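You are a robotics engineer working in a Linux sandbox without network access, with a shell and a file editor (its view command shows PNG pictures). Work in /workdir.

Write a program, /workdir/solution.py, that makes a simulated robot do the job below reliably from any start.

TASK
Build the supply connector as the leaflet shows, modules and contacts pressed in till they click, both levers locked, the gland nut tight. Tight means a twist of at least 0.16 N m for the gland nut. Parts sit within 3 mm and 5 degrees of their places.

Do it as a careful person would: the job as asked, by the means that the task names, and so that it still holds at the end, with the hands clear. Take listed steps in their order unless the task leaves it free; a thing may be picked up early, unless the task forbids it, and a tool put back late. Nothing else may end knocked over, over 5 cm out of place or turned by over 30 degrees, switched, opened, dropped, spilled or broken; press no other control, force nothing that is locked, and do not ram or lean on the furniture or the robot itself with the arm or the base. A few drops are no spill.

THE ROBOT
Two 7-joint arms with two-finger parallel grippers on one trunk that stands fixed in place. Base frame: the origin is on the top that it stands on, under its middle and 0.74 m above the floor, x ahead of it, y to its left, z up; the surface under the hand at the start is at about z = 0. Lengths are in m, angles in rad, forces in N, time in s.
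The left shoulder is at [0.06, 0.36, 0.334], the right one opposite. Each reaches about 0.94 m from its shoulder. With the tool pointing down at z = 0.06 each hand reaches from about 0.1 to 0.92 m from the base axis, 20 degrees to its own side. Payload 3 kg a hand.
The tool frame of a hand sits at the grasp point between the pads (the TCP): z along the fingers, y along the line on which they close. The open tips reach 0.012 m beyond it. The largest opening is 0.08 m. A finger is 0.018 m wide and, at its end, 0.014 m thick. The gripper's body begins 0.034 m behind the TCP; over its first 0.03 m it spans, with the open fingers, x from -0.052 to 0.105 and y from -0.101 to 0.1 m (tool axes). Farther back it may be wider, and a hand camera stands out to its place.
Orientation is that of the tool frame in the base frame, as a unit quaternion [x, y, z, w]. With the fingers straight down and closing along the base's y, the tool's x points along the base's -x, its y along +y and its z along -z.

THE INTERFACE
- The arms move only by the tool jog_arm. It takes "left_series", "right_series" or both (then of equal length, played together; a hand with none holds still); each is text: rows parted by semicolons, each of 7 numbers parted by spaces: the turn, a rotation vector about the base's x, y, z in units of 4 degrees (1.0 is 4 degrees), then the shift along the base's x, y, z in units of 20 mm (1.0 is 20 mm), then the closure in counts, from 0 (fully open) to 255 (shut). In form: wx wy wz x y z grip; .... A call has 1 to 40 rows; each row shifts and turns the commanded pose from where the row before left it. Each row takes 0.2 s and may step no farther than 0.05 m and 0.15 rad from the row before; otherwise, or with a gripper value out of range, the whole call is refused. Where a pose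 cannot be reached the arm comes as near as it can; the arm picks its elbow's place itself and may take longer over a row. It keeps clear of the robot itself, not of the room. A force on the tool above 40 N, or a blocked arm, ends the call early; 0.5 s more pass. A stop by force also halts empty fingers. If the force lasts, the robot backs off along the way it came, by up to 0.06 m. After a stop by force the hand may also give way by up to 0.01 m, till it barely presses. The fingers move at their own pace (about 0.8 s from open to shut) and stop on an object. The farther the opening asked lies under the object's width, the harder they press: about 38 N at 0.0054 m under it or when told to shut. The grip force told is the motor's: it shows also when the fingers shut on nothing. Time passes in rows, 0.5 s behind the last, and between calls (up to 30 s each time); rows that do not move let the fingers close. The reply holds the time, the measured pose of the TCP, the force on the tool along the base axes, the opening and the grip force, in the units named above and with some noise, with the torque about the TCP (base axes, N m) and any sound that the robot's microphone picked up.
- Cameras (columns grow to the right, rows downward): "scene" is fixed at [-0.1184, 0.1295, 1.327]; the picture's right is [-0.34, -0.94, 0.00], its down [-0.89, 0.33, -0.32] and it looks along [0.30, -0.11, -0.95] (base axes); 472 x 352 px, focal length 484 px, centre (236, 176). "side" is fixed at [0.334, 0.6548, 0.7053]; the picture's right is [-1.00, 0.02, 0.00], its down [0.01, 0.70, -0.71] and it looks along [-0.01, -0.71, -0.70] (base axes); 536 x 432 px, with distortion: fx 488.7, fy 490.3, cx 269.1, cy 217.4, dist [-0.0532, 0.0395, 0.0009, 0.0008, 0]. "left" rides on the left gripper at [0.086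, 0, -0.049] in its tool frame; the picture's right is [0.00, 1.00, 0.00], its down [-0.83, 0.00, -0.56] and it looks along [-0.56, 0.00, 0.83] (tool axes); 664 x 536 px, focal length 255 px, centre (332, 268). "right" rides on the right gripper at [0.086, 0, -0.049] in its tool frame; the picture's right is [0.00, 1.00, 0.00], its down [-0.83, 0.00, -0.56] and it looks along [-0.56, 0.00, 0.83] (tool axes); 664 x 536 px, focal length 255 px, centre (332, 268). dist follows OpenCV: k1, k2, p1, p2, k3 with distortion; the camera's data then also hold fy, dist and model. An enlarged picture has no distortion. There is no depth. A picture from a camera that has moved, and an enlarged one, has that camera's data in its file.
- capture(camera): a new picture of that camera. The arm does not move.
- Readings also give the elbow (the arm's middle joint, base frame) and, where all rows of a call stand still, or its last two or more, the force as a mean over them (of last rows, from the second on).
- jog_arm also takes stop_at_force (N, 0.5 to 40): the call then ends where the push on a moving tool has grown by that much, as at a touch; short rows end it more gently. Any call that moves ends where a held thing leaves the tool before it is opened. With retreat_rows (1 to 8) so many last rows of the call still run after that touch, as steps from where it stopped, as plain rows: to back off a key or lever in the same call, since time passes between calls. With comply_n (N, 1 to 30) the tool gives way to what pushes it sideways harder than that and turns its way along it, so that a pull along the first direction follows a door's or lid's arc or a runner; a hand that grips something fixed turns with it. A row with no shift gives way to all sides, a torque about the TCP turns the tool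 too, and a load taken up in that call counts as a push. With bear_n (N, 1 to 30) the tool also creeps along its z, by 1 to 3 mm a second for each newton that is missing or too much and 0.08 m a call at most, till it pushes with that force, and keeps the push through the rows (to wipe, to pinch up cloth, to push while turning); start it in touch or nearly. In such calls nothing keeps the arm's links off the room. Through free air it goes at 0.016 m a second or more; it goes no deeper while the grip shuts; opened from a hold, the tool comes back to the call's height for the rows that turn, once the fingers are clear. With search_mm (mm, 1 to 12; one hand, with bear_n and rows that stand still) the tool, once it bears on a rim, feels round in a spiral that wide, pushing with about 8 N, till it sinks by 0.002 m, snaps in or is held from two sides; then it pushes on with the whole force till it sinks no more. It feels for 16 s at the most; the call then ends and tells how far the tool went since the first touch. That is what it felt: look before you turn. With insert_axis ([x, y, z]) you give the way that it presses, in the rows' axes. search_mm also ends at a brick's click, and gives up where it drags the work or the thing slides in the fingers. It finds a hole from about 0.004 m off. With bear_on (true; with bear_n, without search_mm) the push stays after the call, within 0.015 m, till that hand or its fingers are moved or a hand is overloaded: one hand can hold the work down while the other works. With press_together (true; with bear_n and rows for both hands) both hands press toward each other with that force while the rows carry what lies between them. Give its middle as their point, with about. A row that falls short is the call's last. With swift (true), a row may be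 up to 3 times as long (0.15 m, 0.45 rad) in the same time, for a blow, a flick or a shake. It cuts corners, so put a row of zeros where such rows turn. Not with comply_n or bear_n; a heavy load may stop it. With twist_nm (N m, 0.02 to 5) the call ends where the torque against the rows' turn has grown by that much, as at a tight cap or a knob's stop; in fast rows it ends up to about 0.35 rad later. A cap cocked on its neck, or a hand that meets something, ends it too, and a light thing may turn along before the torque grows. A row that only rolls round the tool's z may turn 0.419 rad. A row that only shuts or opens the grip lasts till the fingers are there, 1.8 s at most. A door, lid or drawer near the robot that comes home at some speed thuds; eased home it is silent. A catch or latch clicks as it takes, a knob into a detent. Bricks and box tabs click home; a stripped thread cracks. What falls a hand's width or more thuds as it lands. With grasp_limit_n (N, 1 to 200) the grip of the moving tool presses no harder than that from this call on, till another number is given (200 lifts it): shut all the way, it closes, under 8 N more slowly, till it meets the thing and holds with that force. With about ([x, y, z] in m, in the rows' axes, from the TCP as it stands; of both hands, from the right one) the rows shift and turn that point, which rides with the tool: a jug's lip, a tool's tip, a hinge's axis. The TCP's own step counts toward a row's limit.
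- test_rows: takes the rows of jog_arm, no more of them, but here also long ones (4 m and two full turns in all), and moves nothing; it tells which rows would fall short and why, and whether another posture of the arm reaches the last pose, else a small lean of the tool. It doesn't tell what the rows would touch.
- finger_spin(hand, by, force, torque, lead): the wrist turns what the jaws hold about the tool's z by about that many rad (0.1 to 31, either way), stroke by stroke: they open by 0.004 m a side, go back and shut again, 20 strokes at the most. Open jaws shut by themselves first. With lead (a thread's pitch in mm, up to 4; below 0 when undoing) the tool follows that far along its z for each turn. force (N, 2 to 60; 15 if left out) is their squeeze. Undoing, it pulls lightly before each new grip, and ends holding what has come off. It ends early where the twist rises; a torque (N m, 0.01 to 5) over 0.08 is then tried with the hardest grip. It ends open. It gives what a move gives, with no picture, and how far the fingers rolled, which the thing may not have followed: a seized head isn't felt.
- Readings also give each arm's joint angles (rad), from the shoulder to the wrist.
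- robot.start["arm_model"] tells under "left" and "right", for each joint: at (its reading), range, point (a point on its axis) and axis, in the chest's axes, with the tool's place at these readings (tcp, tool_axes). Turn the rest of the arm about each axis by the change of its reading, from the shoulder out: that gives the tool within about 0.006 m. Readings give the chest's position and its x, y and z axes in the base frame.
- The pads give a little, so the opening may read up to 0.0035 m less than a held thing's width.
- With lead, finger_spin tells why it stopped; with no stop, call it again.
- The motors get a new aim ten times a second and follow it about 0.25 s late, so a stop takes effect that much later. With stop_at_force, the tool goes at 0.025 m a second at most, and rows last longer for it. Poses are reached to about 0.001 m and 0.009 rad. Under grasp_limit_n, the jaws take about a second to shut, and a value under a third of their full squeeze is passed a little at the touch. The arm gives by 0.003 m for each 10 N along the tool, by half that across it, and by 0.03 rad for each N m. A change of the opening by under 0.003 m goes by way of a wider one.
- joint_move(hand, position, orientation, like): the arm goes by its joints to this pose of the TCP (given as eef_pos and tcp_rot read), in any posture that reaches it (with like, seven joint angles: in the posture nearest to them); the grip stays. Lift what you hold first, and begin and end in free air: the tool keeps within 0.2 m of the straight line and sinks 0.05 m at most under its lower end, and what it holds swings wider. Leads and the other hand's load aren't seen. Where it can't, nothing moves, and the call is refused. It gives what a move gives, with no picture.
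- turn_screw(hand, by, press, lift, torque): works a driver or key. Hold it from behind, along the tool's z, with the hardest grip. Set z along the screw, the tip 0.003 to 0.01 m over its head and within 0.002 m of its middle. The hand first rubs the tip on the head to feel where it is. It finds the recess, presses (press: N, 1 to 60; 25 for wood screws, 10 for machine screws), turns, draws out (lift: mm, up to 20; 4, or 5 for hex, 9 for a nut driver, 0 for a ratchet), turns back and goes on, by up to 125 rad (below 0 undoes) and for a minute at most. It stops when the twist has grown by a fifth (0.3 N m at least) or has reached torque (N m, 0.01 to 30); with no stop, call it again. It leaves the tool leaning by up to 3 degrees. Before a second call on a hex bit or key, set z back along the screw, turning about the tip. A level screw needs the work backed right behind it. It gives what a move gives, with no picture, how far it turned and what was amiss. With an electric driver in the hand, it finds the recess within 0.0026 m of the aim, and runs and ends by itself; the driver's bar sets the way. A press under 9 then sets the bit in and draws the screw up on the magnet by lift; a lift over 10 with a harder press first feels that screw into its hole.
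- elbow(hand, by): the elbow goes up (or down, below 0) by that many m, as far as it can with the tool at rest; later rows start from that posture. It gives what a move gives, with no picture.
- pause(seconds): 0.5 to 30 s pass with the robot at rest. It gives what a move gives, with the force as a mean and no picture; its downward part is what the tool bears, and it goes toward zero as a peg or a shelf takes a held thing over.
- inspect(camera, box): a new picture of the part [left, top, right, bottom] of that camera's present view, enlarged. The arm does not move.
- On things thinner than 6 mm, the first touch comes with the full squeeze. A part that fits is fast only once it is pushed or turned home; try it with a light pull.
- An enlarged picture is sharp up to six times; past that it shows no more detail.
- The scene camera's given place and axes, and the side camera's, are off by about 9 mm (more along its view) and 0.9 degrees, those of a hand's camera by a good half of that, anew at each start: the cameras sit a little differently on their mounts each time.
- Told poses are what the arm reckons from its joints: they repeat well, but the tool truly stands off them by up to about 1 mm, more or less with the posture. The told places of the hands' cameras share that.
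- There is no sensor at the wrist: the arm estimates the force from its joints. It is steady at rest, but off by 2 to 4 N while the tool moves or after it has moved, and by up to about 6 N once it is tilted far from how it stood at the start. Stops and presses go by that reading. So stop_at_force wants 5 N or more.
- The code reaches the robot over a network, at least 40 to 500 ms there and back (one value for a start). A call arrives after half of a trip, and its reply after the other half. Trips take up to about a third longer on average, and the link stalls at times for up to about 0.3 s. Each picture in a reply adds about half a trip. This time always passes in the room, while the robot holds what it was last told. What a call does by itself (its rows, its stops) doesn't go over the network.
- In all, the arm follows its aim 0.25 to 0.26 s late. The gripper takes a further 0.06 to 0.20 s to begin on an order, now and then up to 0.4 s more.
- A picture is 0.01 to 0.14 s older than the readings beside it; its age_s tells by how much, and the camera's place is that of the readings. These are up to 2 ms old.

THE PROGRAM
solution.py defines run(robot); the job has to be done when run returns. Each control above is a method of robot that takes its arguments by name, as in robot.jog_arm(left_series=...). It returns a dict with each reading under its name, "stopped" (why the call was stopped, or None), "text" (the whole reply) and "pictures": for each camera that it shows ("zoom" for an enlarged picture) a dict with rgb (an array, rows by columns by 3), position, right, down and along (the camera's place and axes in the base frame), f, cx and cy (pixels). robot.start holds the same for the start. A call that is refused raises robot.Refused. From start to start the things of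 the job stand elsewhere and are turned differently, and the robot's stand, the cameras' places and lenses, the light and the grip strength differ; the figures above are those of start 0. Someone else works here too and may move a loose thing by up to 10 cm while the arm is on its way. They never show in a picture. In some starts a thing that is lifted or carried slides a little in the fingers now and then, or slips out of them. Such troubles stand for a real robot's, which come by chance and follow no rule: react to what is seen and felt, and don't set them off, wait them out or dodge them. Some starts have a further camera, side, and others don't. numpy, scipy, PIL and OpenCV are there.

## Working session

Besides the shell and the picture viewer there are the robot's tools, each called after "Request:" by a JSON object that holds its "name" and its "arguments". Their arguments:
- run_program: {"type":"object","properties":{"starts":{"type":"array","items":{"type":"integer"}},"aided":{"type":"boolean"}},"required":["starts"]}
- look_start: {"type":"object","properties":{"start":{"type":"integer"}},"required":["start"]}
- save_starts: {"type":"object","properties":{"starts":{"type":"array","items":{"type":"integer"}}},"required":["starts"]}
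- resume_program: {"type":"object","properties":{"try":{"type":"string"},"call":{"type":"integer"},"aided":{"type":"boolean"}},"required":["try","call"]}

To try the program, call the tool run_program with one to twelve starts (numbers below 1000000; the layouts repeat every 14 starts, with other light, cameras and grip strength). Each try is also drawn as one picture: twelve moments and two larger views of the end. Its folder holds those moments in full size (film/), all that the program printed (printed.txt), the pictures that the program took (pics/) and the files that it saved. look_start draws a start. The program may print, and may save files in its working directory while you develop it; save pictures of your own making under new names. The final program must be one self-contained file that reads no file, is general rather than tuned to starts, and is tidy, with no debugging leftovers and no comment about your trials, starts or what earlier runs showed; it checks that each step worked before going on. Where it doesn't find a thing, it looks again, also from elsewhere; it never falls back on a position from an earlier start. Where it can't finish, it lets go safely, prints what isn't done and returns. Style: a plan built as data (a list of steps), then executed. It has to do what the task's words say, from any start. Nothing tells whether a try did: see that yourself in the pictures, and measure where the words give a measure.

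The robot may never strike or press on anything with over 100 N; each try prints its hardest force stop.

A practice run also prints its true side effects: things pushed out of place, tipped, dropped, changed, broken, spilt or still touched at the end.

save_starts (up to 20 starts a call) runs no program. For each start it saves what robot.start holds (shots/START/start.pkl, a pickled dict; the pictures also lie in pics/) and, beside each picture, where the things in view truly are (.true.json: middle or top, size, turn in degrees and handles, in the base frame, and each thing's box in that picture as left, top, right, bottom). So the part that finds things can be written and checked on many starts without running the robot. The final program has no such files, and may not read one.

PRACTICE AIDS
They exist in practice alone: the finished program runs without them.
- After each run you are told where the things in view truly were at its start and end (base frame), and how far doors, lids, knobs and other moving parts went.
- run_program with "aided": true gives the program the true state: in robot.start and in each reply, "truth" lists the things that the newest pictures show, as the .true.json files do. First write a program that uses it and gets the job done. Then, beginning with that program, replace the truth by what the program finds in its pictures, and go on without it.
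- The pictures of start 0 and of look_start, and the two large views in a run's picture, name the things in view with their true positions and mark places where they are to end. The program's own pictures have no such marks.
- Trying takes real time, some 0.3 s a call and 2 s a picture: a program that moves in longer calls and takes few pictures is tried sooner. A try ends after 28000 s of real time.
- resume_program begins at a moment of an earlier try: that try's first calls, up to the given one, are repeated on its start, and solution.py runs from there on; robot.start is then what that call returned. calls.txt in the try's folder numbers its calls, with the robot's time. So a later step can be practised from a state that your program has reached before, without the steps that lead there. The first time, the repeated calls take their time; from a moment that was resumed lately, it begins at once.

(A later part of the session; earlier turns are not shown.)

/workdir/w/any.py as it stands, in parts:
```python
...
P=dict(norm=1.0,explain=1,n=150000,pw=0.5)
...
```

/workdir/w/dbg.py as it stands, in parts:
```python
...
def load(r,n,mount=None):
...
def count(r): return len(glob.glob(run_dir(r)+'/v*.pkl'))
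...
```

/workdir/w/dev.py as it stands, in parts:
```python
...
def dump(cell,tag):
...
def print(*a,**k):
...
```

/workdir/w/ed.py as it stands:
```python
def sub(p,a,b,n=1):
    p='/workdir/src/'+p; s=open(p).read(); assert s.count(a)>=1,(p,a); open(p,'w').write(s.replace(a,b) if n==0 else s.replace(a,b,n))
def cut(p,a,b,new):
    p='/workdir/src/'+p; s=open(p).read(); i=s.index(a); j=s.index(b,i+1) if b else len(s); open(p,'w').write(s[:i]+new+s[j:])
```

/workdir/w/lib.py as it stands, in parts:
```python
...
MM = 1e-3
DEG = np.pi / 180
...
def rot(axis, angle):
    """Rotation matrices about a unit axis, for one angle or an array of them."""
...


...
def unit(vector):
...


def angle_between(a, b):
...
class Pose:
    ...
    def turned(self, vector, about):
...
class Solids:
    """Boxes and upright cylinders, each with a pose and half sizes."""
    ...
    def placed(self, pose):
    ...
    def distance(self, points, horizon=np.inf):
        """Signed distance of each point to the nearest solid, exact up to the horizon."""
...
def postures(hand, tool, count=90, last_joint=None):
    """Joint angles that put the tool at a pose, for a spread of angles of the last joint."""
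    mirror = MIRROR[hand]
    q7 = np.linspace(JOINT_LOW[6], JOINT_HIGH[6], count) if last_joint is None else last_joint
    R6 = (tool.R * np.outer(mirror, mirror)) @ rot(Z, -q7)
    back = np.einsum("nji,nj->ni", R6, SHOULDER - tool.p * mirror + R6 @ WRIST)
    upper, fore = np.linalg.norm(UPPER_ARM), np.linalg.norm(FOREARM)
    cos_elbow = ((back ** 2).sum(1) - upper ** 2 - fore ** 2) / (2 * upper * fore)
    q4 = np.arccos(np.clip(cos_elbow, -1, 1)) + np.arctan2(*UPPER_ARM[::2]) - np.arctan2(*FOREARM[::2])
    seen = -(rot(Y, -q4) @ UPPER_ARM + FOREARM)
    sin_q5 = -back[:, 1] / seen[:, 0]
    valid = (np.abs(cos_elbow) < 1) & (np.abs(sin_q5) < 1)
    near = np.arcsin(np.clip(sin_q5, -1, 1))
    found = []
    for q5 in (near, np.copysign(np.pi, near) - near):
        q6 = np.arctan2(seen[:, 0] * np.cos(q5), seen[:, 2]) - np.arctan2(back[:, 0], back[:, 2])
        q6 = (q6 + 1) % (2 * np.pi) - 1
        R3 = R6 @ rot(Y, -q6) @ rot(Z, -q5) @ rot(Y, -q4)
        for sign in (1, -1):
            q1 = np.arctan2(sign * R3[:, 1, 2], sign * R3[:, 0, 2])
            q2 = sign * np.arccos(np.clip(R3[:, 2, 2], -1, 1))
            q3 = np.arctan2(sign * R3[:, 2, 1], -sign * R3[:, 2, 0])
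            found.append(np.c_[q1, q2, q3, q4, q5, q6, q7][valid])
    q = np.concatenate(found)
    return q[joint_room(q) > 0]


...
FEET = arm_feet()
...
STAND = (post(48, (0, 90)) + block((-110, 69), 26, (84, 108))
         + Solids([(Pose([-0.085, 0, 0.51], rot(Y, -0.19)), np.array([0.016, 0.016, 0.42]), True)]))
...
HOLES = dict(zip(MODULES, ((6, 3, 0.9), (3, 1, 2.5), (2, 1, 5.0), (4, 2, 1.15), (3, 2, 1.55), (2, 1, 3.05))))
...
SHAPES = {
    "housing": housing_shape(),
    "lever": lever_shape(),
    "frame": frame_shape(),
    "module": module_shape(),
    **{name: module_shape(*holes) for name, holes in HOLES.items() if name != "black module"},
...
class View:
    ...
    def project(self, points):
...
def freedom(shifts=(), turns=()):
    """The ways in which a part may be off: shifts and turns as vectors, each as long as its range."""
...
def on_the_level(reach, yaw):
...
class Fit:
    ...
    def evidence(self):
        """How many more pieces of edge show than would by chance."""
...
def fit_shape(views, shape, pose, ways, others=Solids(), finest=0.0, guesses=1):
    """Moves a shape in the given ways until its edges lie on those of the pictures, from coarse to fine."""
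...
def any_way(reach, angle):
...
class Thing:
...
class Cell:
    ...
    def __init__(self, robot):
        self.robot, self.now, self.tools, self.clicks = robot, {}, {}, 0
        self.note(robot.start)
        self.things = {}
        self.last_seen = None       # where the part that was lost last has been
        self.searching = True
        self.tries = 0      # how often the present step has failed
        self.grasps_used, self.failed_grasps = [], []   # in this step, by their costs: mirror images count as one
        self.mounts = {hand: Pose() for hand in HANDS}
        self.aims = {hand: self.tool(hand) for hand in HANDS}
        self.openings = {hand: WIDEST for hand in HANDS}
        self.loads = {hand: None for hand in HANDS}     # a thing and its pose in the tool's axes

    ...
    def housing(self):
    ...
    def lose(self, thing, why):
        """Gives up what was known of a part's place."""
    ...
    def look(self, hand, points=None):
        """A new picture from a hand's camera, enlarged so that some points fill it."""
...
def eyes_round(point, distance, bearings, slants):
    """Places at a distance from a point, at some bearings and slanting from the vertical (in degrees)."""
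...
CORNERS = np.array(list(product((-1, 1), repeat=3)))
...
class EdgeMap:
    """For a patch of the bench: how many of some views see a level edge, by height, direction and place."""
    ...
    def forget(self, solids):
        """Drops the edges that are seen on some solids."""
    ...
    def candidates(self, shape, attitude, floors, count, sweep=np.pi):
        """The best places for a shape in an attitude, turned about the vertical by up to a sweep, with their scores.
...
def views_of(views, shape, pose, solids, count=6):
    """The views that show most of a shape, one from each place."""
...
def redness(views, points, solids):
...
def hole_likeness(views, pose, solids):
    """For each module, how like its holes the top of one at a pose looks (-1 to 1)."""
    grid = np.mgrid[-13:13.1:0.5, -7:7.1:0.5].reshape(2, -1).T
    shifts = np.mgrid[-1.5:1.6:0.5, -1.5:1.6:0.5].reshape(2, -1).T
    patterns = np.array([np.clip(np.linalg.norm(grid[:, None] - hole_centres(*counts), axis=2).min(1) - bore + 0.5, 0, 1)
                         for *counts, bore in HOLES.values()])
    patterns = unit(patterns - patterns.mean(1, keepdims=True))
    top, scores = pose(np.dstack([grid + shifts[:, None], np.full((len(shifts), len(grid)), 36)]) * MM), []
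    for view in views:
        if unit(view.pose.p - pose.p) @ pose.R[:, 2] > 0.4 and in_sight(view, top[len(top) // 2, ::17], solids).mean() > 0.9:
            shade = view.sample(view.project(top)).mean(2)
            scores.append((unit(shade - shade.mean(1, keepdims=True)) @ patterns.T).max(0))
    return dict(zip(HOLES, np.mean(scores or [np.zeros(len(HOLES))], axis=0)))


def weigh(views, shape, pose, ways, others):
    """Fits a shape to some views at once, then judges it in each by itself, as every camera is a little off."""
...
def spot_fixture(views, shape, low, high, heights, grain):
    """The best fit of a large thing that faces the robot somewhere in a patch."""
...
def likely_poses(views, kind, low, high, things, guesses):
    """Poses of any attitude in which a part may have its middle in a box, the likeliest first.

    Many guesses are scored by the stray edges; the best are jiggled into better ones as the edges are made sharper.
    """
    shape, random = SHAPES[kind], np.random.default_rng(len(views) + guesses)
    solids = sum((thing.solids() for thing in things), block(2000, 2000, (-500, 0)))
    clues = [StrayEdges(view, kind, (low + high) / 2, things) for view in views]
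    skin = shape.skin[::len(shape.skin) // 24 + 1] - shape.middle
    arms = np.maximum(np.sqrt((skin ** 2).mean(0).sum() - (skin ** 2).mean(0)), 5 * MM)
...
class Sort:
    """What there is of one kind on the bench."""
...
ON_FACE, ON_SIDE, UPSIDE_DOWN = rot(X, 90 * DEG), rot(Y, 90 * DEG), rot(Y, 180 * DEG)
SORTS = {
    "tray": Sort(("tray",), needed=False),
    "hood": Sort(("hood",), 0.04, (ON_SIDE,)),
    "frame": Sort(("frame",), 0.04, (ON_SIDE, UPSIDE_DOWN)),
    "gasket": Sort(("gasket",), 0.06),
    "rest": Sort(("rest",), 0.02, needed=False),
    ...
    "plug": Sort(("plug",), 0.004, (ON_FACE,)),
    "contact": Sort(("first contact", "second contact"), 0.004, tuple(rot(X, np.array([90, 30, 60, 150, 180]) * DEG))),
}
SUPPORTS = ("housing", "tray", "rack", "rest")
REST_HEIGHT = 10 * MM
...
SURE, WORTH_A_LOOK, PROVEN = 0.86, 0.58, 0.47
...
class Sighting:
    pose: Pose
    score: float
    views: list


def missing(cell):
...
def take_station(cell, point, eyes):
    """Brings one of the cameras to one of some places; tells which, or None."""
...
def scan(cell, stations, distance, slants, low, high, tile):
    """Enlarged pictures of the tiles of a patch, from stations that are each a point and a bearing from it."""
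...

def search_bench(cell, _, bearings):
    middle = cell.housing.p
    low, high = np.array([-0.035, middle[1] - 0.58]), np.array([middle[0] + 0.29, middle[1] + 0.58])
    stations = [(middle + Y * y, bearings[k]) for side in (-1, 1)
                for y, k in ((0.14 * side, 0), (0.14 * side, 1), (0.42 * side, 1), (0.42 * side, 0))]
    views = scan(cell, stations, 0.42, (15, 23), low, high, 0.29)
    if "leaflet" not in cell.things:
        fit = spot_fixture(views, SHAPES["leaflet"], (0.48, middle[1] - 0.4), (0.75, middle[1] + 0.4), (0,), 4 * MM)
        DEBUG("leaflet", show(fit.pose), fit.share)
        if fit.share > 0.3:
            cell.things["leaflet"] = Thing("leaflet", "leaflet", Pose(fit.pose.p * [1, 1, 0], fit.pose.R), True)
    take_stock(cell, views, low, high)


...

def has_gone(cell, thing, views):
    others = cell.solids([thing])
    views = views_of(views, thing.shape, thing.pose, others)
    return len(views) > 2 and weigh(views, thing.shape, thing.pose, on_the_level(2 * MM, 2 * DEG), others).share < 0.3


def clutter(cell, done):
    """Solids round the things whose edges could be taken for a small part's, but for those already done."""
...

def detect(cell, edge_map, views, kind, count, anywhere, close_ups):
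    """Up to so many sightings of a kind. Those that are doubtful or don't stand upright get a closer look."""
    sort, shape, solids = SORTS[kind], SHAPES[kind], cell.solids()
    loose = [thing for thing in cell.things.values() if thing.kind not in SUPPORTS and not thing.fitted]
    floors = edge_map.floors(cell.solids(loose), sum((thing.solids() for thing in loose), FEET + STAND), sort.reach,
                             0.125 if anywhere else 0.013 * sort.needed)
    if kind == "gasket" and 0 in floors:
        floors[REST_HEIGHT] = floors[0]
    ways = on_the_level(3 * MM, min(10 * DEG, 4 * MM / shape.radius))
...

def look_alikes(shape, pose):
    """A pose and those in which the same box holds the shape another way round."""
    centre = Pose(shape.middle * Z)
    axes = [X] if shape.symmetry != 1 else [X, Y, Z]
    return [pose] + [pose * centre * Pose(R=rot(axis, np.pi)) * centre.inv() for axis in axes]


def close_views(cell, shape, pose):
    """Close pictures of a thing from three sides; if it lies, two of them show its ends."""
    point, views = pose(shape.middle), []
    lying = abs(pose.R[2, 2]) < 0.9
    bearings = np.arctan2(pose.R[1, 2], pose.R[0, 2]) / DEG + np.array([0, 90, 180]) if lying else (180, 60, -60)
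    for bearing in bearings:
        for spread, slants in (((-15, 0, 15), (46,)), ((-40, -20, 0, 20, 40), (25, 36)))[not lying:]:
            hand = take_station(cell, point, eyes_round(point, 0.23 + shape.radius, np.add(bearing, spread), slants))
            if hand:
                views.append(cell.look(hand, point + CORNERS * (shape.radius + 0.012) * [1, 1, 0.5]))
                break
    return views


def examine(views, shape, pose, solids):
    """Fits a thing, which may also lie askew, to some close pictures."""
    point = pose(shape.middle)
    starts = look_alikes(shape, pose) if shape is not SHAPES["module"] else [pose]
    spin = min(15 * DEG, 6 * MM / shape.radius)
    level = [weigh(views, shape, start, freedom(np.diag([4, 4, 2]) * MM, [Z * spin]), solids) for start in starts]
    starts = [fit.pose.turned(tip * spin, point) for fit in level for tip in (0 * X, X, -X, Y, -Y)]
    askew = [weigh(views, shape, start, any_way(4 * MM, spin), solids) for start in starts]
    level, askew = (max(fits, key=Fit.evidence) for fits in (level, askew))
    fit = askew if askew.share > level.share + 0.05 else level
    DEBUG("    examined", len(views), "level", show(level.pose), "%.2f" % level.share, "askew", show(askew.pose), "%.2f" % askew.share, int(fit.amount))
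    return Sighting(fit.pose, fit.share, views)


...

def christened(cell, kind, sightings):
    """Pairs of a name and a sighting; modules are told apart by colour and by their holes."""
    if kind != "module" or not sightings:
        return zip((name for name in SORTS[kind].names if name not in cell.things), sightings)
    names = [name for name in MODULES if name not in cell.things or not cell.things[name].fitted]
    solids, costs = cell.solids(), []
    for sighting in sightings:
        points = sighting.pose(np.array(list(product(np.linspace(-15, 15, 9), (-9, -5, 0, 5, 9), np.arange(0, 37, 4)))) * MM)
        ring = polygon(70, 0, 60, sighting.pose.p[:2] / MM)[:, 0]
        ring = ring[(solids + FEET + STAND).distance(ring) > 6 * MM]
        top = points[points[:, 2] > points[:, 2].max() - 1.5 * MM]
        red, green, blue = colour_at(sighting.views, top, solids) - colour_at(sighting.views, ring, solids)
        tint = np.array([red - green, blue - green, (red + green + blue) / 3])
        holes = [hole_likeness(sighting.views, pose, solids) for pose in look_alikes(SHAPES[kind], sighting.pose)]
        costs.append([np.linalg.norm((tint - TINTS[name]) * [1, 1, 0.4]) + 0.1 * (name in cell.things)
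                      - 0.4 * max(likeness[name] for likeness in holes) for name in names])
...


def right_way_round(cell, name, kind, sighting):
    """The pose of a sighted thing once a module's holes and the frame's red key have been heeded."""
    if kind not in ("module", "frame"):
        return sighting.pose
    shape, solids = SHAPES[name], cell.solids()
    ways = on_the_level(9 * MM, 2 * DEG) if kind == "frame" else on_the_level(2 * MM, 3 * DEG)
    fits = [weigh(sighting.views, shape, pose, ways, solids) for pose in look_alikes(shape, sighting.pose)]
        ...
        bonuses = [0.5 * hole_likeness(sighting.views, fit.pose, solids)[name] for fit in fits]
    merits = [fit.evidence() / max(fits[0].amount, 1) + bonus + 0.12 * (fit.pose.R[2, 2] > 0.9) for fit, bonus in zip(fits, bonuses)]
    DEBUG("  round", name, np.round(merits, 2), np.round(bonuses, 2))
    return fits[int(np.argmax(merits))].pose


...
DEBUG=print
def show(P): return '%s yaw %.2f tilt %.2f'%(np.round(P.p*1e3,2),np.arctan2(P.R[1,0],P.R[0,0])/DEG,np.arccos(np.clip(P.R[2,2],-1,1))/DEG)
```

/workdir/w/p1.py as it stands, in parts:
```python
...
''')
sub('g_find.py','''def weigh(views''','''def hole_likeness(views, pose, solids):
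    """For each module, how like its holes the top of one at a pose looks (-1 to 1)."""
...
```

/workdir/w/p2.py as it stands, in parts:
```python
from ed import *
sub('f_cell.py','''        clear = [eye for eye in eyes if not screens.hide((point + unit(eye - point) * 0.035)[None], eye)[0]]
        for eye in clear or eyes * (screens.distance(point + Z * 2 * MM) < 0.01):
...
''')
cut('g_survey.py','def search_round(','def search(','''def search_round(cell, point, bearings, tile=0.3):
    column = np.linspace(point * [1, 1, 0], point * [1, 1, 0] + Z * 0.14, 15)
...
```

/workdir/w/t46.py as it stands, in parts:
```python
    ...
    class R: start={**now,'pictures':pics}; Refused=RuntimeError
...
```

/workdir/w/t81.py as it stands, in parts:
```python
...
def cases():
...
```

```bash
cd /workdir/w; cat > e9.py <<'E'
from ed import *
cut('g_hunt.py','    found = []\n    for k in np.argsort(-best):',None,'''    found = []
    for k in np.argsort(-best):
        pose = Pose(p[k] - R[k] @ shape.middle, R[k])
        points = pose(shape.skin)[:, None]
        if solids.distance(points, MM).min() > -6 * MM and all(
                np.linalg.norm(points - other(shape.skin), axis=2).min(1).mean() > 3.5 * MM for _, other in found):
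            found.append((best[k], pose))
    return found
''')
sub('g_hunt.py','"""Poses of any attitude in which a part may have its middle in a box, the likeliest first.','"""Scores and poses, of any attitude, for a part that has its middle in a box; the likeliest come first.')
sub('g_survey.py','''    "contact": Sort(("first contact", "second contact"), 0.004, tuple(rot(X, np.array([90, 30, 60, 150, 180]) * DEG))),''','''    "contact": Sort(("first contact", "second contact"), 0.004, (ON_FACE, UPSIDE_DOWN)),''')
cut('g_survey.py','def search_bench(','def has_gone(','''def search_bench(cell, bearing):
    """Looks over the whole bench for things that stand or lie flat on open ground."""
    middle = cell.housing.p
    low, high = np.array([-0.035, middle[1] - 0.58]), np.array([middle[0] + 0.29, middle[1] + 0.58])
    stations = [(middle + Y * y, bearing + half_turn) for side in (-1, 1)
                for y, half_turn in ((0.14 * side, 180), (0.14 * side, 0), (0.42 * side, 0), (0.42 * side, 180))]
    views = scan(cell, stations, 0.42, (15, 23), low, high, 0.29)
    if not views:
        return
    if "leaflet" not in cell.things:
        fit = spot_fixture(views, SHAPES["leaflet"], (0.48, middle[1] - 0.4), (0.75, middle[1] + 0.4), (0,), 4 * MM)
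        DEBUG("leaflet", show(fit.pose), fit.share)
        if fit.share > 0.3:
            cell.things["leaflet"] = Thing("leaflet", "leaflet", Pose(fit.pose.p * [1, 1, 0], fit.pose.R), True)
    edge_map, forgotten = EdgeMap(views, low, high), []

    def glimpses(kind, count):
        if SORTS[kind].reach < 0.01:
            edge_map.forget(clutter(cell, forgotten))
        edge_map.layers.clear()
        return on_open_ground(cell, edge_map, views, kind, count)

    take_stock(cell, views, glimpses)


def search_round(cell, bearing, point):
    """Looks round a point for things in any attitude, also on top of others."""
    column = np.linspace(point * [1, 1, 0], point * [1, 1, 0] + Z * 0.14, 15)
    top = max([column[0], *column[cell.solids().distance(column) < 5 * MM]], key=lambda place: place[2])
    stations = [(top, bearing + quarter) for quarter in (180, 90, 0, -90)]
    views = scan(cell, stations, 0.3 - top[2] / 2, (18, 28), point[:2] - 0.15, point[:2] + 0.15, 0.3)

    def glimpses(kind, _):
        shape, solids = SHAPES[kind], cell.solids()
        box = np.r_[point[:2] - 0.17, 0], np.r_[point[:2] + 0.17, 0.13]
        for score, pose in likely_poses(views, kind, *box, cell.things.values(), 150000)[:8 * SORTS[kind].needed]:
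            fit = weigh(views, shape, pose, any_way(2 * MM, 2 * MM / shape.radius), solids)
            yield Sighting(fit.pose, score + fit.share, views)

    if len(views) > 1:
        take_stock(cell, views, glimpses)


def search(cell, near=None):
    """Looks for the parts whose places aren't known: round a point if there is one, all over, then patch by patch."""
    middle, bearing = cell.housing.p, 35 * cell.searches_in_vain
    patches = [middle + [x, y, 0] for x in (-0.13, 0.14) for y in (-0.42, -0.14, 0.14, 0.42)]
    patches.sort(key=lambda patch: np.linalg.norm(patch - (middle if near is None else near)))
    rounds = [(search_round, bearing, near)] * (near is not None) + [(search_bench, bearing)]
    rounds += [(search_round, bearing + 45, patch) for patch in (middle, *patches)]
    cell.searching = True
    for look, *manner in rounds:
        if missing(cell):
            look(cell, *manner)
    cell.searching = False
    cell.searches_in_vain = (cell.searches_in_vain + 1) * bool(missing(cell))


def take_stock(cell, views, glimpses):
    """Forgets the things that some views show to be gone, and finds missing ones among the glimpses of each kind."""
    for thing in list(cell.things.values()):
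        if not thing.fitted and has_gone(cell, thing, views):
            del cell.things[thing.name]
    close_ups = []
    for kind, sort in SORTS.items():
        lacking = sum(name not in cell.things for name in sort.names)
        if lacking and missing(cell):
            for name, sighting in christened(cell, kind, sift(cell, kind, glimpses(kind, lacking), lacking, close_ups)):
                cell.things[name] = Thing(name, kind, right_way_round(cell, name, kind, sighting))
                DEBUG("FOUND", name, show(cell.things[name].pose), "%.2f" % sighting.score)


''')
cut('g_survey.py','def detect(','def look_alikes(','''def on_open_ground(cell, edge_map, views, kind, count):
    """Sightings of a kind, upright if there are enough of those; those that are beyond doubt are marked so."""
    sort, shape, solids = SORTS[kind], SHAPES[kind], cell.solids()
    loose = [thing for thing in cell.things.values() if thing.kind not in SUPPORTS and not thing.fitted]
    floors = edge_map.floors(cell.solids(loose), sum((thing.solids() for thing in loose), FEET + STAND), sort.reach,
                             0.013 * sort.needed)
    if kind == "gasket" and 0 in floors:
        floors[REST_HEIGHT] = floors[0]
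    ways = on_the_level(3 * MM, min(10 * DEG, 4 * MM / shape.radius))

    def sightings(attitude, number, handicap):
        for score, pose in edge_map.candidates(shape, attitude, floors, number):
            best = views_of(views, shape, pose, solids)
            fit = weigh(best, shape, pose, ways, solids)
            if solids.distance(fit.pose(shape.skin), 0.01).min() > -4 * MM:
                yield vetted(kind, Sighting(fit.pose, score + fit.share - handicap, best), solids)

    upright = list(sightings(np.eye(3), count + 2, 0))
    for sighting in upright:
        sighting.certain = sighting.score > SURE and cell.last_seen is None if sort.needed else sighting.score > 0.75
    if sum(sighting.certain for sighting in upright) >= count:
        return upright
    return upright + [sighting for attitude in sort.tumbles for sighting in sightings(attitude, 4, 0.08)]


def vetted(kind, sighting, solids):
    """A sighting whose score heeds the gasket's colour."""
    if kind == "gasket":
        ring = np.array(list(product((-26, 26), range(-80, 81, 5), [3]))) * MM
        sighting.score += 0.1 if redness(sighting.views, sighting.pose(ring), solids) > 0.35 else -0.3
    return sighting


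def sift(cell, kind, sightings, count, close_ups):
    """The best of some sightings, up to so many; those that aren't certain have to bear a closer look."""
    shape, found, most = SHAPES[kind], [], len(close_ups) + count + 3

    def apart(sighting):
        return all(shape.solids.placed(other.pose).distance(sighting.pose(shape.skin)).min() > MM for other in found)

    refuted = []
    for sighting in sorted(sightings, key=lambda sighting: -sighting.score):
        middle = sighting.pose(shape.middle)
        if len(found) == count or sighting.score < WORTH_A_LOOK or not apart(sighting):
            continue
        DEBUG("  cand", kind, show(sighting.pose), "%.2f" % sighting.score)
        if sighting.certain:
            found.append(sighting)
        elif SORTS[kind].needed and all(np.linalg.norm(middle - point) > 0.01 for point in refuted):
            closer = [views for point, size, views in close_ups if np.linalg.norm(point - middle) + shape.radius < size]
            if not closer and len(close_ups) < most:
                closer = [close_views(cell, shape, sighting.pose)]
                close_ups.append((middle, shape.radius + 0.012, closer[0]))
            better = examine(closer[0] if closer else [], kind, sighting.pose, cell.things.values())
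            if better.score > PROVEN and apart(better):
                found.append(better)
            else:
                refuted.append(middle)
    return found


''')
cut('g_survey.py','def examine(','def christened(','''def levelled(shape, pose):
    """A pose turned about the shape's middle until the most upright of its axes is vertical."""
    axis = pose.R[:, np.abs(pose.R[2]).argmax()]
    axis = axis * np.sign(axis[2])
    return pose.turned(unit(np.cross(axis, Z)) * angle_between(axis, Z), pose(shape.middle))


def examine(views, kind, guess, things):
    """Finds in some close pictures how a part lies, in whatever attitude, that is about where it is guessed to be."""
    if not views:
        return Sighting(guess, 0.0, views)
    shape, solids = SHAPES[kind], sum((thing.solids() for thing in things), Solids())
    middle, reach, spin = guess(shape.middle), max(0.012, shape.radius / 4), min(10 * DEG, 3 * MM / shape.radius)

    def best_of(starts, ways):
        return max((weigh(views, shape, start, ways, solids) for start in starts), key=Fit.evidence)

    likely = [pose for _, pose in likely_poses(views, kind, middle - reach, middle + reach, things, 30000)[:3]]
    askew = best_of([guess, *likely], any_way(3 * MM, spin))
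    askew = best_of(look_alikes(shape, askew.pose), any_way(3 * MM, spin))
    level = best_of([levelled(shape, askew.pose)], freedom(np.eye(3) * 2 * MM, [Z * spin]))
    fit = askew if askew.share > level.share + 0.05 else level
    DEBUG("    examined", len(views), "level", show(level.pose), "%.2f" % level.share, "askew", show(askew.pose), "%.2f" % askew.share, int(fit.amount))
    return vetted(kind, Sighting(fit.pose, fit.share, views), solids)


def look_closely(cell, thing):
    """Finds from three sides how a part lies that may have moved a little."""
    others = [other for other in cell.things.values() if other is not thing]
    sighting = examine(close_views(cell, thing.shape, thing.pose), thing.kind, thing.pose, others)
    if sighting.score < 0.35:
        cell.lose(thing, "is not where it was")
    thing.pose = right_way_round(cell, thing.name, thing.kind, sighting)


''')
sub('g_survey.py','''    score: float
    views: list
''','''    score: float
    views: list
    certain: bool = False   # it needs no closer look
''')
sub('g_survey.py','''    shape, solids = SHAPES[name], cell.solids()
    ways = on_the_level(9''','''    shape, solids = SHAPES[name], cell.solids([cell.things.get(name)])
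    ways = on_the_level(9''')
sub('f_cell.py','''        self.searching = True
''','''        self.searching, self.searches_in_vain = True, 0
''')
E
python e9.py; ./build.sh; cat > t83.py <<'E'
import sys,time
from dbg import *
import lib
from t81 import cases
log=[]
lib.DEBUG=lambda *a:log.append(' '.join(map(str,a))); lib.show=show
class FC:
    loads={}
    def solids(s,without=()): return sum((t.solids() for t in s.things.values() if not any(t is w for w in without)),Solids())
C=cases(); which=[int(a) for a in sys.argv[1:]] or range(len(C)); ims=[]
for i in which:
    c=C[i]; views=[load(c['run'],n) for n in c['close']]; cell=FC(); cell.things=views[0].things; shape=SHAPES[c['kind']]
    tc=np.array(c['truth']['centre']); t=time.time(); log.clear()
    s=examine(views,c['kind'],Pose(tc-shape.middle+[.004,-.003,.003]),cell.things.values())
    (name,s),=christened(cell,c['kind'],[s]); P=right_way_round(cell,name,c['kind'],s)
    print(i,c['name'],'=',name,'tilt',c['truth']['tilt'],'got %.1f'%(np.arccos(np.clip(P.R[2,2],-1,1))/DEG),'off',((P(shape.middle)-tc)*1e3).round(1),'score %.2f'%s.score,'t %.0f'%(time.time()-t),[l for l in log if 'tint' in l or 'round' in l],flush=True)
    pickle.dump((name,P.p,P.R),open(f'/tmp/case{i}.pkl','wb'))
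E
(python t83.py $(seq 0 12) > o1.txt 2>&1 &  python t83.py $(seq 13 24) > o2.txt 2>&1; wait); cat o1.txt o2.txt
```

```text
0 black module = black module tilt 71 got 71.5 off [-0.1 -1.   0.8] score 0.72 t 4 ['  tint [-0.03  0.1  -1.5 ] [-0.13  0.8   0.95  0.55]', '  round black module [0.39 0.99] [0.   0.38]']
1 green module = green module tilt 36 got 35.8 off [-0.2  0.1  0.5] score 0.57 t 4 ['  tint [-0.64 -0.18 -0.85] [ 0.7  -0.19  1.13  0.92]', '  round green module [0.68 0.2 ] [0.44 0.  ]']
2 orange module = orange module tilt 180 got 180.0 off [ 0.4 -0.4 -0.9] score 0.66 t 6 ['  tint [ 0.43 -0.25 -0.41] [0.74 1.05 0.26 0.75]', '  round orange module [0.36 0.26] [ 0. -0.]']
3 first contact = first contact tilt 90 got 90.0 off [-1.2  0.1 -1. ] score 0.54 t 3 []
4 second contact = first contact tilt 90 got 90.0 off [ 0.4  1.1 -0.1] score 0.61 t 4 []
5 gasket = gasket tilt 17 got 17.5 off [-0.1 -0.5 -0.4] score 0.79 t 6 []
6 plug = plug tilt 180 got 0.0 off [-0.3 -0.4  1.3] score 0.54 t 3 []
7 orange module = orange module tilt 90 got 90.0 off [-0.6 -0.6  0.5] score 0.57 t 3 ['  tint [ 0.43 -0.31 -0.4 ] [0.06 0.77]', '  round orange module [0.27 0.48] [0.04 0.17]']
8 white module = white module tilt 90 got 90.0 off [-1.4 -0.5  0.2] score 0.67 t 3 ['  tint [-0.04  0.17  0.2 ] [0.85 0.01]', '  round white module [0.35 0.33] [0. 0.]']
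9 first contact = first contact tilt 118 got 116.4 off [-0.9 -0.   0.2] score 0.49 t 3 []
10 second contact = first contact tilt 0 got 0.0 off [ 0.3 -0.7  2.2] score 0.61 t 2 []
11 gasket = gasket tilt 18 got 18.0 off [ 0.5 -0.6  0.6] score 0.84 t 5 []
12 hood = hood tilt 21 got 21.3 off [-0.8  0.   0.9] score 0.64 t 4 []
13 plug = plug tilt 90 got 90.0 off [-0.1 -0.9  0.5] score 0.59 t 4 []
14 nut = nut tilt 0 got 0.0 off [-0.1 -1.7  0.1] score 0.70 t 4 []
15 frame = frame tilt 0 got 0.0 off [-0.5  0.  -0.9] score 0.70 t 7 ['  round frame [1.02 0.22 0.19 0.55] [0.5  0.04 0.   0.05]']
16 beige module = beige module tilt 90 got 90.4 off [ 1.6  0.7 -1. ] score 0.58 t 4 ['  tint [ 0.    0.1  -0.15] [-0.2   0.7   0.46  0.75  0.77  0.21]', '  round beige module [0.6  0.16] [0.36 0.  ]']
17 blue module = blue module tilt 90 got 90.0 off [ 0.8  0.4 -0.7] score 0.60 t 3 ['  tint [-0.57  0.52 -0.84] [ 0.76 -0.03  0.68  0.8   1.49  0.82]', '  round blue module [0.66 0.24] [0.34 0.  ]']
18 black module = black module tilt 180 got 0.0 off [ 0.8  0.9 -0.4] score 0.63 t 4 ['  tint [-0.07  0.15 -0.76] [0.32 0.57 0.17 0.72 0.93 0.48]', '  round black module [0.39 0.43] [0.   0.04]']
19 green module = beige module tilt 90 got 90.5 off [1.1 0.7 0.8] score 0.70 t 3 ['  tint [-0.33  0.04 -0.27] [0.35 0.55 0.51 0.36 1.04 0.48]', '  round beige module [0.38 0.33] [0. 0.]']
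20 orange module = orange module tilt 73 got 72.7 off [ 0.4 -0.1  1.5] score 0.60 t 3 ['  tint [ 0.49 -0.18 -0.45] [0.54 1.18 0.71 1.04 0.1  0.77]', '  round orange module [0.6  0.25] [0.29 0.  ]']
21 white module = white module tilt 90 got 90.0 off [1.1 0.2 1.1] score 0.65 t 3 ['  tint [-0.03  0.14  0.24] [ 0.07  0.5   0.35  0.68  0.78 -0.33]', '  round white module [0.8  0.34] [0.45 0.06]']
22 gasket = gasket tilt 25 got 154.7 off [ 0.8  0.3 -0.2] score 0.85 t 6 []
23 hood = hood tilt 106 got 105.6 off [1.1 0.9 0.5] score 0.70 t 5 []
24 nut = nut tilt 100 got 100.1 off [0.7 0.1 0.4] score 0.59 t 3 []
```

```bash
cd /workdir/w; cat > e9.py <<'E'
from ed import *
cut('g_survey.py','def close_views(','def levelled(','''def close_views(cell, shape, pose):
    """Close pictures of a thing from its four sides; if it lies, two of them show its ends."""
    point, views = pose(shape.middle), []
    heading = pose.R[:, 2 if abs(pose.R[2, 2]) < 0.9 else 0]
    for bearing in np.arctan2(heading[1], heading[0]) / DEG + np.array([0, 90, 180, 270]):
        for spread, slants in (((-15, 0, 15), (42,)), ((-40, -20, 0, 20, 40), (20, 32))):
            hand = take_station(cell, point, eyes_round(point, 0.23 + shape.radius, np.add(bearing, spread), slants))
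            if hand:
                views.append(cell.look(hand, point + CORNERS * (shape.radius + 0.012) * [1, 1, 0.5]))
                break
    return views


''')
sub('g_survey.py','Finds from three sides how','Finds from all sides how')
cut('g_survey.py','''        points = sighting.pose(np.array(list(product(np.linspace(-15''','''        ring = polygon''','''        faces = [np.array(list(product(*extents))) * MM for extents in FACES]
        top = max(map(sighting.pose, faces), key=lambda face: unit(face.mean(0) - sighting.pose(Z * 18 * MM))[2])
''')
sub('g_survey.py','''        top = points[points[:, 2] > points[:, 2].max() - 1.5 * MM]
''','')
sub('g_survey.py','''        faces = [np.array(list(product(*extents))) * MM for extents in FACES]
        top = max(map(sighting.pose, faces), key=lambda face: unit(face.mean(0) - sighting.pose(Z * 18 * MM))[2])
''','''        upward = sighting.pose.R[2]
        face = np.array(list(product(np.linspace(-0.9, 0.9, 7), repeat=3)))
        face[:, np.abs(upward).argmax()] = np.sign(upward[np.abs(upward).argmax()])
        top = sighting.pose((face * [15, 9, 18] + Z * 18) * MM)
''')
sub('g_find.py','''    """For each module, how like its holes the top of one at a pose looks (-1 to 1)."""''','''    """For each module, how like its holes the top of one at a pose looks (-1 to 1); middling if that is out of sight."""''')
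sub('g_find.py','np.mean(scores or [np.zeros(len(HOLES))], axis=0)','np.mean(scores or [np.full(len(HOLES), 0.3)], axis=0)')
sub('g_survey.py','''    merits = [fit.evidence() / max(fits[0].amount, 1) + bonus + 0.12 * (fit.pose.R[2, 2] > 0.9) for fit, bonus in zip(fits, bonuses)]
''','''    merits = [fit.evidence() / max(fits[0].amount, 1) + bonus + (0.05 + 0.2 * sighting.certain) * (fit.pose.R[2, 2] > 0.9)
              for fit, bonus in zip(fits, bonuses)]
''')
E
python e9.py; ./build.sh; (python t83.py 0 1 2 7 8 15 > o1.txt 2>&1 &  python t83.py 16 17 18 19 20 21 > o2.txt 2>&1; wait); cat o1.txt o2.txt
cat > t84.py <<'E'
import sys
from dbg import *
import lib
# hole likeness in the look before each take
for r in sorted(glob.glob('/workdir/runs/053*')+glob.glob('/workdir/runs/048*')+glob.glob('/workdir/runs/041*')):
    out=[]
    for n in range(1,count(r)+1):
        try: d=pickle.load(open(f'{r}/v{n:03d}.pkl','rb'))
        except Exception: continue
        if d['caller'][-1]!='take': continue
        v=load(r,n); c=[t for t in v.things.values() if t.kind=='module' and not t.fitted]
        if not c: continue
        t=min(c,key=lambda t:np.linalg.norm(v.project(t.middle)-v.size/2))
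        if np.linalg.norm(v.project(t.middle)-v.size/2)>120: continue
        others=sum((o.solids() for o in v.things.values() if o is not t),Solids())
        fit=fit_shape([v],t.shape,t.pose,freedom(np.diag([6, 6, 1.5]) * MM, [Z*10*DEG]),others,guesses=3)
        out.append('%s %.2f/%.2f'%(t.name[:3],hole_likeness([v],fit.pose,others)[t.name],fit.share))
    print(r[-12:],out,flush=True)
E
python t84.py
```

```text
0 black module = black module tilt 71 got 71.5 off [-0.1 -1.   0.8] score 0.72 t 4 ['  tint [-0.05  0.25 -1.44] [-0.22  0.78  0.97  0.53]', '  round black module [0.54 0.99] [0.15 0.38]']
1 green module = green module tilt 36 got 35.8 off [-0.2  0.1  0.5] score 0.57 t 3 ['  tint [-0.72 -0.22 -0.79] [ 0.71 -0.17  1.18  0.87]', '  round green module [0.68 0.35] [0.44 0.15]']
2 orange module = orange module tilt 180 got 180.0 off [ 0.4 -0.4 -0.9] score 0.66 t 3 ['  tint [ 0.51 -0.34 -0.32] [0.75 1.01 0.07 0.75]', '  round orange module [0.51 0.19] [ 0.15 -0.  ]']
7 orange module = orange module tilt 90 got 90.0 off [-0.6 -0.6  0.5] score 0.57 t 3 ['  tint [ 0.52 -0.41 -0.45] [-0.    0.91]', '  round orange module [0.27 0.48] [0.04 0.17]']
8 white module = white module tilt 90 got 90.0 off [-1.4 -0.5  0.2] score 0.67 t 3 ['  tint [-0.04  0.17  0.22] [ 0.74 -0.11]', '  round white module [0.5  0.48] [0.15 0.15]']
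15 frame = frame tilt 0 got 0.0 off [-0.5  0.  -0.9] score 0.70 t 4 ['  round frame [0.95 0.22 0.19 0.48] [0.5  0.04 0.   0.05]']
16 beige module = beige module tilt 90 got 90.4 off [ 1.6  0.7 -1. ] score 0.58 t 3 ['  tint [ 0.01  0.07 -0.07] [-0.24  0.66  0.47  0.66  0.71  0.13]', '  round beige module [0.6  0.31] [0.36 0.15]']
17 blue module = blue module tilt 90 got 90.0 off [ 0.8  0.4 -0.7] score 0.60 t 3 ['  tint [-0.67  0.7  -0.8 ] [0.86 0.04 0.77 0.86 1.62 0.9 ]', '  round blue module [0.66 0.39] [0.34 0.15]']
18 black module = black module tilt 180 got 180.0 off [ 0.8  0.9 -0.1] score 0.63 t 3 ['  tint [-0.06  0.18 -0.93] [0.29 0.47 0.01 0.66 0.86 0.44]', '  round black module [0.54 0.36] [0.15 0.04]']
19 green module = green module tilt 90 got 90.5 off [1.1 0.7 0.8] score 0.70 t 3 ['  tint [-0.65 -0.14 -0.46] [ 0.59  0.62  0.65 -0.07  1.12  0.72]', '  round green module [0.54 0.51] [0.15 0.15]']
20 orange module = orange module tilt 73 got 72.7 off [ 0.4 -0.1  1.5] score 0.60 t 4 ['  tint [ 0.58 -0.63 -0.5 ] [ 0.82  1.47  0.99  1.16 -0.03  1.03]', '  round orange module [0.6 0.4] [0.29 0.15]']
21 white module = white module tilt 90 got 90.0 off [1.1 0.2 1.1] score 0.65 t 3 ['  tint [-0.04  0.18  0.38] [ 0.14  0.48  0.4   0.71  0.84 -0.29]', '  round white module [0.8  0.34] [0.45 0.06]']
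/041_start71 ['bei 0.85/0.65', 'blu 0.70/0.69', 'bla 0.80/0.83', 'gre 0.45/0.63', 'ora 0.83/0.69', 'whi 0.83/0.64', 'whi 0.71/0.61']
/041_start76 ['bei 0.30/0.64', 'blu 0.64/0.84', 'bla 0.65/0.63', 'gre -0.00/0.63', 'ora 0.81/0.63', 'ora 0.78/0.67', 'whi 0.70/0.60']
/041_start77 ['bei 0.87/0.62', 'blu 0.92/0.75', 'bla 0.75/0.79', 'gre 0.46/0.68', 'ora 0.29/0.73', 'ora 0.82/0.69', 'whi 0.78/0.61']
/041_start79 []
/041_start80 ['bei 0.89/0.57', 'blu 0.43/0.64', 'blu 0.93/0.73', 'bla 0.79/0.67', 'gre 0.57/0.68', 'ora 0.64/0.66', 'whi 0.69/0.57']
/041_start82 ['bei 0.90/0.54', 'blu 0.28/0.73', 'bla 0.81/0.73', 'gre 0.60/0.68', 'ora 0.81/0.69', 'whi 0.94/0.60']
/041_start83 ['bei 0.75/0.64', 'blu 0.80/0.69', 'bla 0.73/0.85', 'gre 0.67/0.63', 'ora 0.81/0.69', 'whi 0.76/0.58']
/048_start86 ['bei 0.87/0.63', 'blu 0.85/0.70', 'bla 0.80/0.69']
/048_start87 ['bei 0.85/0.63', 'blu 0.87/0.70', 'bla 0.79/0.79', 'gre 0.88/0.67', 'ora 0.80/0.70', 'whi 0.92/0.66']
/048_start88 ['bei 0.90/0.52', 'blu 0.91/0.70', 'bla 0.77/0.78', 'gre 0.69/0.67', 'gre 0.85/0.69', 'ora 0.82/0.65', 'whi 0.72/0.62']
/048_start89 ['bei 0.91/0.61', 'blu 0.93/0.70', 'bla 0.81/0.72', 'gre 0.25/0.60', 'ora 0.61/0.67', 'whi 0.68/0.65']
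/048_start93 ['bei 0.92/0.57', 'blu 0.28/0.65', 'bla 0.83/0.82', 'gre 0.58/0.68', 'ora 0.74/0.59', 'whi 0.84/0.67']
053_start100 ['bei 0.86/0.59', 'blu 0.80/0.67', 'bla 0.76/0.73', 'gre 0.69/0.63', 'ora 0.54/0.71', 'whi 0.85/0.64']
053_start104 ['bei 0.30/0.66', 'blu 0.62/0.71', 'bla 0.74/0.77', 'gre -0.02/0.64', 'ora 0.81/0.65', 'ora 0.90/0.69', 'whi 0.75/0.70']
053_start106 ['bei 0.88/0.65', 'blu 0.87/0.71', 'bla 0.79/0.73', 'gre 0.79/0.69', 'ora 0.77/0.71', 'whi 0.69/0.57']
053_start109 ['bei 0.87/0.53', 'blu 0.86/0.66', 'bla 0.77/0.84', 'gre 0.37/0.67', 'ora 0.91/0.64', 'whi 0.70/0.71']
/053_start99 ['bei 0.88/0.63', 'blu 0.88/0.73', 'bla 0.83/0.87', 'bla 0.83/0.76', 'gre 0.78/0.66', 'gre 0.83/0.67', 'ora 0.86/0.70', 'whi 0.71/0.61']
```

```bash
cd /workdir/w; cat t46.py; cat t31.py; cat ../src/e_paths.py | sed -n 1,85p
```

```text
from t30 import *
import dbg
def cell_at(r,tag):
    d,calls,n,now,pics=pickle.load(open(dbg.run_dir(r)+'/s%s.pkl'%tag,'rb'))
    def dec(x):
        if isinstance(x,dict): return {k:dec(v) for k,v in x.items()}
        if isinstance(x,tuple):
            if x[0]=='Pose': return Pose(x[1],x[2])
            if x[0]=='Thing': return Thing(**dec(x[1]))
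            return tuple(dec(v) for v in x[1])
        return x
    class R: start={**now,'pictures':pics}; Refused=RuntimeError
    cell=Cell(R); cell.__dict__.update(dec(d)); return cell
if __name__=='__main__':
  for tag in ('18_0','18_1'):
    cell=cell_at('039',tag); sp=cell.space('right'); q=cell.joints('right')[None]
    print(q,sp.arm_slack(q),sp.tool_slack(*tool_frames('right',q)), cell.tool('right').p)
    c=arm_spheres(link_frames('right',q))[0]
    for n,t in list(cell.things.items()):
        d=t.solids().distance(c)-LINK_RADII
        if d[LINK_OF<6].min()<.03: print(n,[int(d[LINK_OF==k].min()*1e3) for k in range(7)])
    print([int((FEET.distance(c)-LINK_RADII)[LINK_OF==k].min()*1e3) for k in range(7)])
from t30 import *
import time,sys
lib.DEBUG=lambda *a:None
for k in map(int,sys.argv[1:]):
    cell=cell_of(k); out=[]
    for st in PLAN[5:]:
        if st.action is not fit_part: continue
        n,h,s=st.arguments; th=cell.things[n]; t=time.time(); txt=''
        for _ in range(3):
            goals=seat_goals(th,cell.things[h].pose*s); pk=plan_pick(cell,th,goals)
            if pk: 
                g=pk.grasp; cell.loads[pk.hand]=th,g.tool.inv(); th.width=g.width; cell.now[pk.hand+'_opening']=g.width
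                cell.robot.q[pk.hand]=pk.postures[0]; cell.now[pk.hand+'_joint angles']=pk.postures[0]
                num,q=plan_delivery(cell,pk.hand,goals); cell.loads[pk.hand]=None; cell.robot.q[pk.hand]=REST_POSTURE; cell.note(cell.robot.reply())
                lean=np.arccos(-g.tool.R[2,2])/DEG
                txt+=('F' if abs(pk.postures[0][4])>1.9 else '')+('z%.0f'%(g.tool.p[2]*1e3-3.5) if n=='gasket' else '')+'%s%d/w%d+%d/l%s'%(pk.hand[0],round(lean),g.width*1e3,round((pk.opening-g.width)*1e3),'X' if num is None else '%.0f'%((goals.poses[num].p[2]-(cell.things[h].pose*s).p[2])*1e3)); break
            goals=free_spots(cell,th)
            for nd in NUDGES:
                pk=plan_pick(cell,th,goals,nd)
                if pk: break
            if not pk: txt+='IMPOSSIBLE'; break
            g=pk.grasp; cell.loads[pk.hand]=th,g.tool.inv(); th.width=g.width; cell.now[pk.hand+'_opening']=g.width
            th.seat=cell.things[h].pose*s; th.pose=pk.pose; goals=stepping_stones(cell,pk.hand); num,q=plan_delivery(cell,pk.hand,goals); cell.loads[pk.hand]=None; cell.note(cell.robot.reply())
            txt+='s%d,%d'%(round(nd.skew/DEG),nd.offset*1e3)+'RE[%s%d/w%d+%d]'%(pk.hand[0],round(np.arccos(-g.tool.R[2,2])/DEG),g.width*1e3,round((pk.opening-g.width)*1e3)); th.pose=goals.poses[num]; th.pose=th.pose.shifted(-Z*th.solids().lowest()); txt+='@%s%s'%((th.pose.p[:2]*1e3).round(),'!' if len(goals.poses)==1 else '?')
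        out.append('%s:%s%s'%(n[:4],txt,'(%ds)'%(time.time()-t) if time.time()-t>3 else '')); seat(cell,st)
    print(k,' '.join(out),flush=True)


# ------------------------------------------------------------------- paths

JOINT_WEIGHT = np.array([1.0, 1.0, 0.8, 1.0, 0.5, 0.5, 0.3])
ROOMY = 0.03


def sphere_gap(a, radii_a, b, radii_b):
    """Smallest gap between two sets of spheres, for each of a number of postures."""
    squares = (a ** 2).sum(-1)[..., None] + (b ** 2).sum(-1)[..., None, :] - 2 * a @ np.swapaxes(b, -1, -2)
    return (np.sqrt(np.maximum(squares, 0)) - radii_a[:, None] - radii_b).min((-1, -2))


class Space:
    """What one arm has to keep clear of. A slack is the room left beyond the safety margin, up to ROOMY."""

    def __init__(self, hand, things, other_arm, opening, load=None):
        self.hand, self.other_arm, self.opening = hand, other_arm, opening
        self.things = things
        self.load = np.zeros((0, 4)) if load is None else load

    def solid_slack(self, solids, centres, radii, margin):
        return (solids.distance(centres, radii.max(initial=0) + margin + ROOMY) - radii - margin).min(-1, initial=ROOMY)

    def tool_rules(self, opening=None, leeway=0.0):
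        """Solids, the spheres on the hand that keep off them, and the margin between the two."""
        fingers = finger_spheres(self.opening if opening is None else opening)
        whole = np.r_[HAND_SPHERES, fingers, self.load]
        return ((COLUMNS, whole, 34 * MM - leeway), (self.things, np.r_[fingers, self.load], 0.7 * MM),
                (self.things, HAND_SPHERES, max(3 * MM - leeway, -MM)), (FEET + STAND, whole, 6 * MM))

    def tool_slack(self, p, R, opening=None, leeway=0.0):
        """The slack of the hand at some poses; where it is below zero, it is not reckoned to the end."""
        slack = np.full(p.shape[:-1], ROOMY)
        R = np.broadcast_to(R, slack.shape + (3, 3))
        for solids, spheres, margin in self.tool_rules(opening, leeway):
            rows = slack > 0
            there = self.solid_slack(solids, carried(spheres, p[rows], R[rows]), spheres[:, 3], margin)
            slack[rows] = np.minimum(slack[rows], there)
        return slack

    def arm_slacks(self, q):
        centres = arm_spheres(link_frames(self.hand, q))
        links, outer, moving = (LINK_OF > 0) & (LINK_OF < 6), (LINK_OF > 1) & (LINK_OF < 6), LINK_OF > 0
        inner, far = LINK_OF < 2, LINK_OF > 3
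        return [self.solid_slack(self.things, centres[:, links], LINK_RADII[links], 22 * MM),
                self.solid_slack(STAND, centres[:, outer], LINK_RADII[outer], 30 * MM),
                self.solid_slack(FEET, centres[:, outer], LINK_RADII[outer], 40 * MM),
                sphere_gap(centres[:, moving], LINK_RADII[moving], self.other_arm, LINK_RADII) - 40 * MM,
                sphere_gap(centres[:, inner], LINK_RADII[inner], centres[:, far], LINK_RADII[far]) - 27 * MM,
                (joint_room(q) - 0.04) * 0.2]

    def slacks(self, q):
        """For each posture (rows), its slack by each of the rules for the arm and the hand."""
        p, R = tool_frames(self.hand, q)
        of_hand = [self.solid_slack(solids, carried(spheres, p, R), spheres[:, 3], margin)
                   for solids, spheres, margin in self.tool_rules()]
        return np.stack(self.arm_slacks(q) + of_hand, 1)

    def postures_along(self, poses):
        """Postures at the last of some poses from which straight moves pass through them all, and their slack."""
        q = postures(self.hand, poses[0], 60)
        slack = np.full(len(q), ROOMY)
        for pose in [poses[0], *stages(poses)]:
            if len(q):
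                before, (q, arrived) = q, follow(self.hand, q, pose)
                calm = (0.35 - np.abs(q - before).max(1)) * 0.2     # near a singular posture, the joints race
                slack = np.minimum.reduce([slack, calm, *self.arm_slacks(q)])
                q, slack = q[arrived & (slack > 0)], slack[arrived & (slack > 0)]
        return q, slack


def between(a, b, share):
    return Pose(a.p + (b.p - a.p) * share, turn(turn_of(b.R @ a.R.T) * share) @ a.R)


def stages(poses, shift=0.04, angle=0.3):
    """Closely spaced poses along straight moves through some poses, without the first."""
    for a, b in zip(poses, poses[1:]):
        count = int(np.ceil(max(np.divide(a.gap(b), (shift, angle)).max(), 1)))
        yield from (between(a, b, (k + 1) / count) for k in range(count))


def travel(a, b):
```

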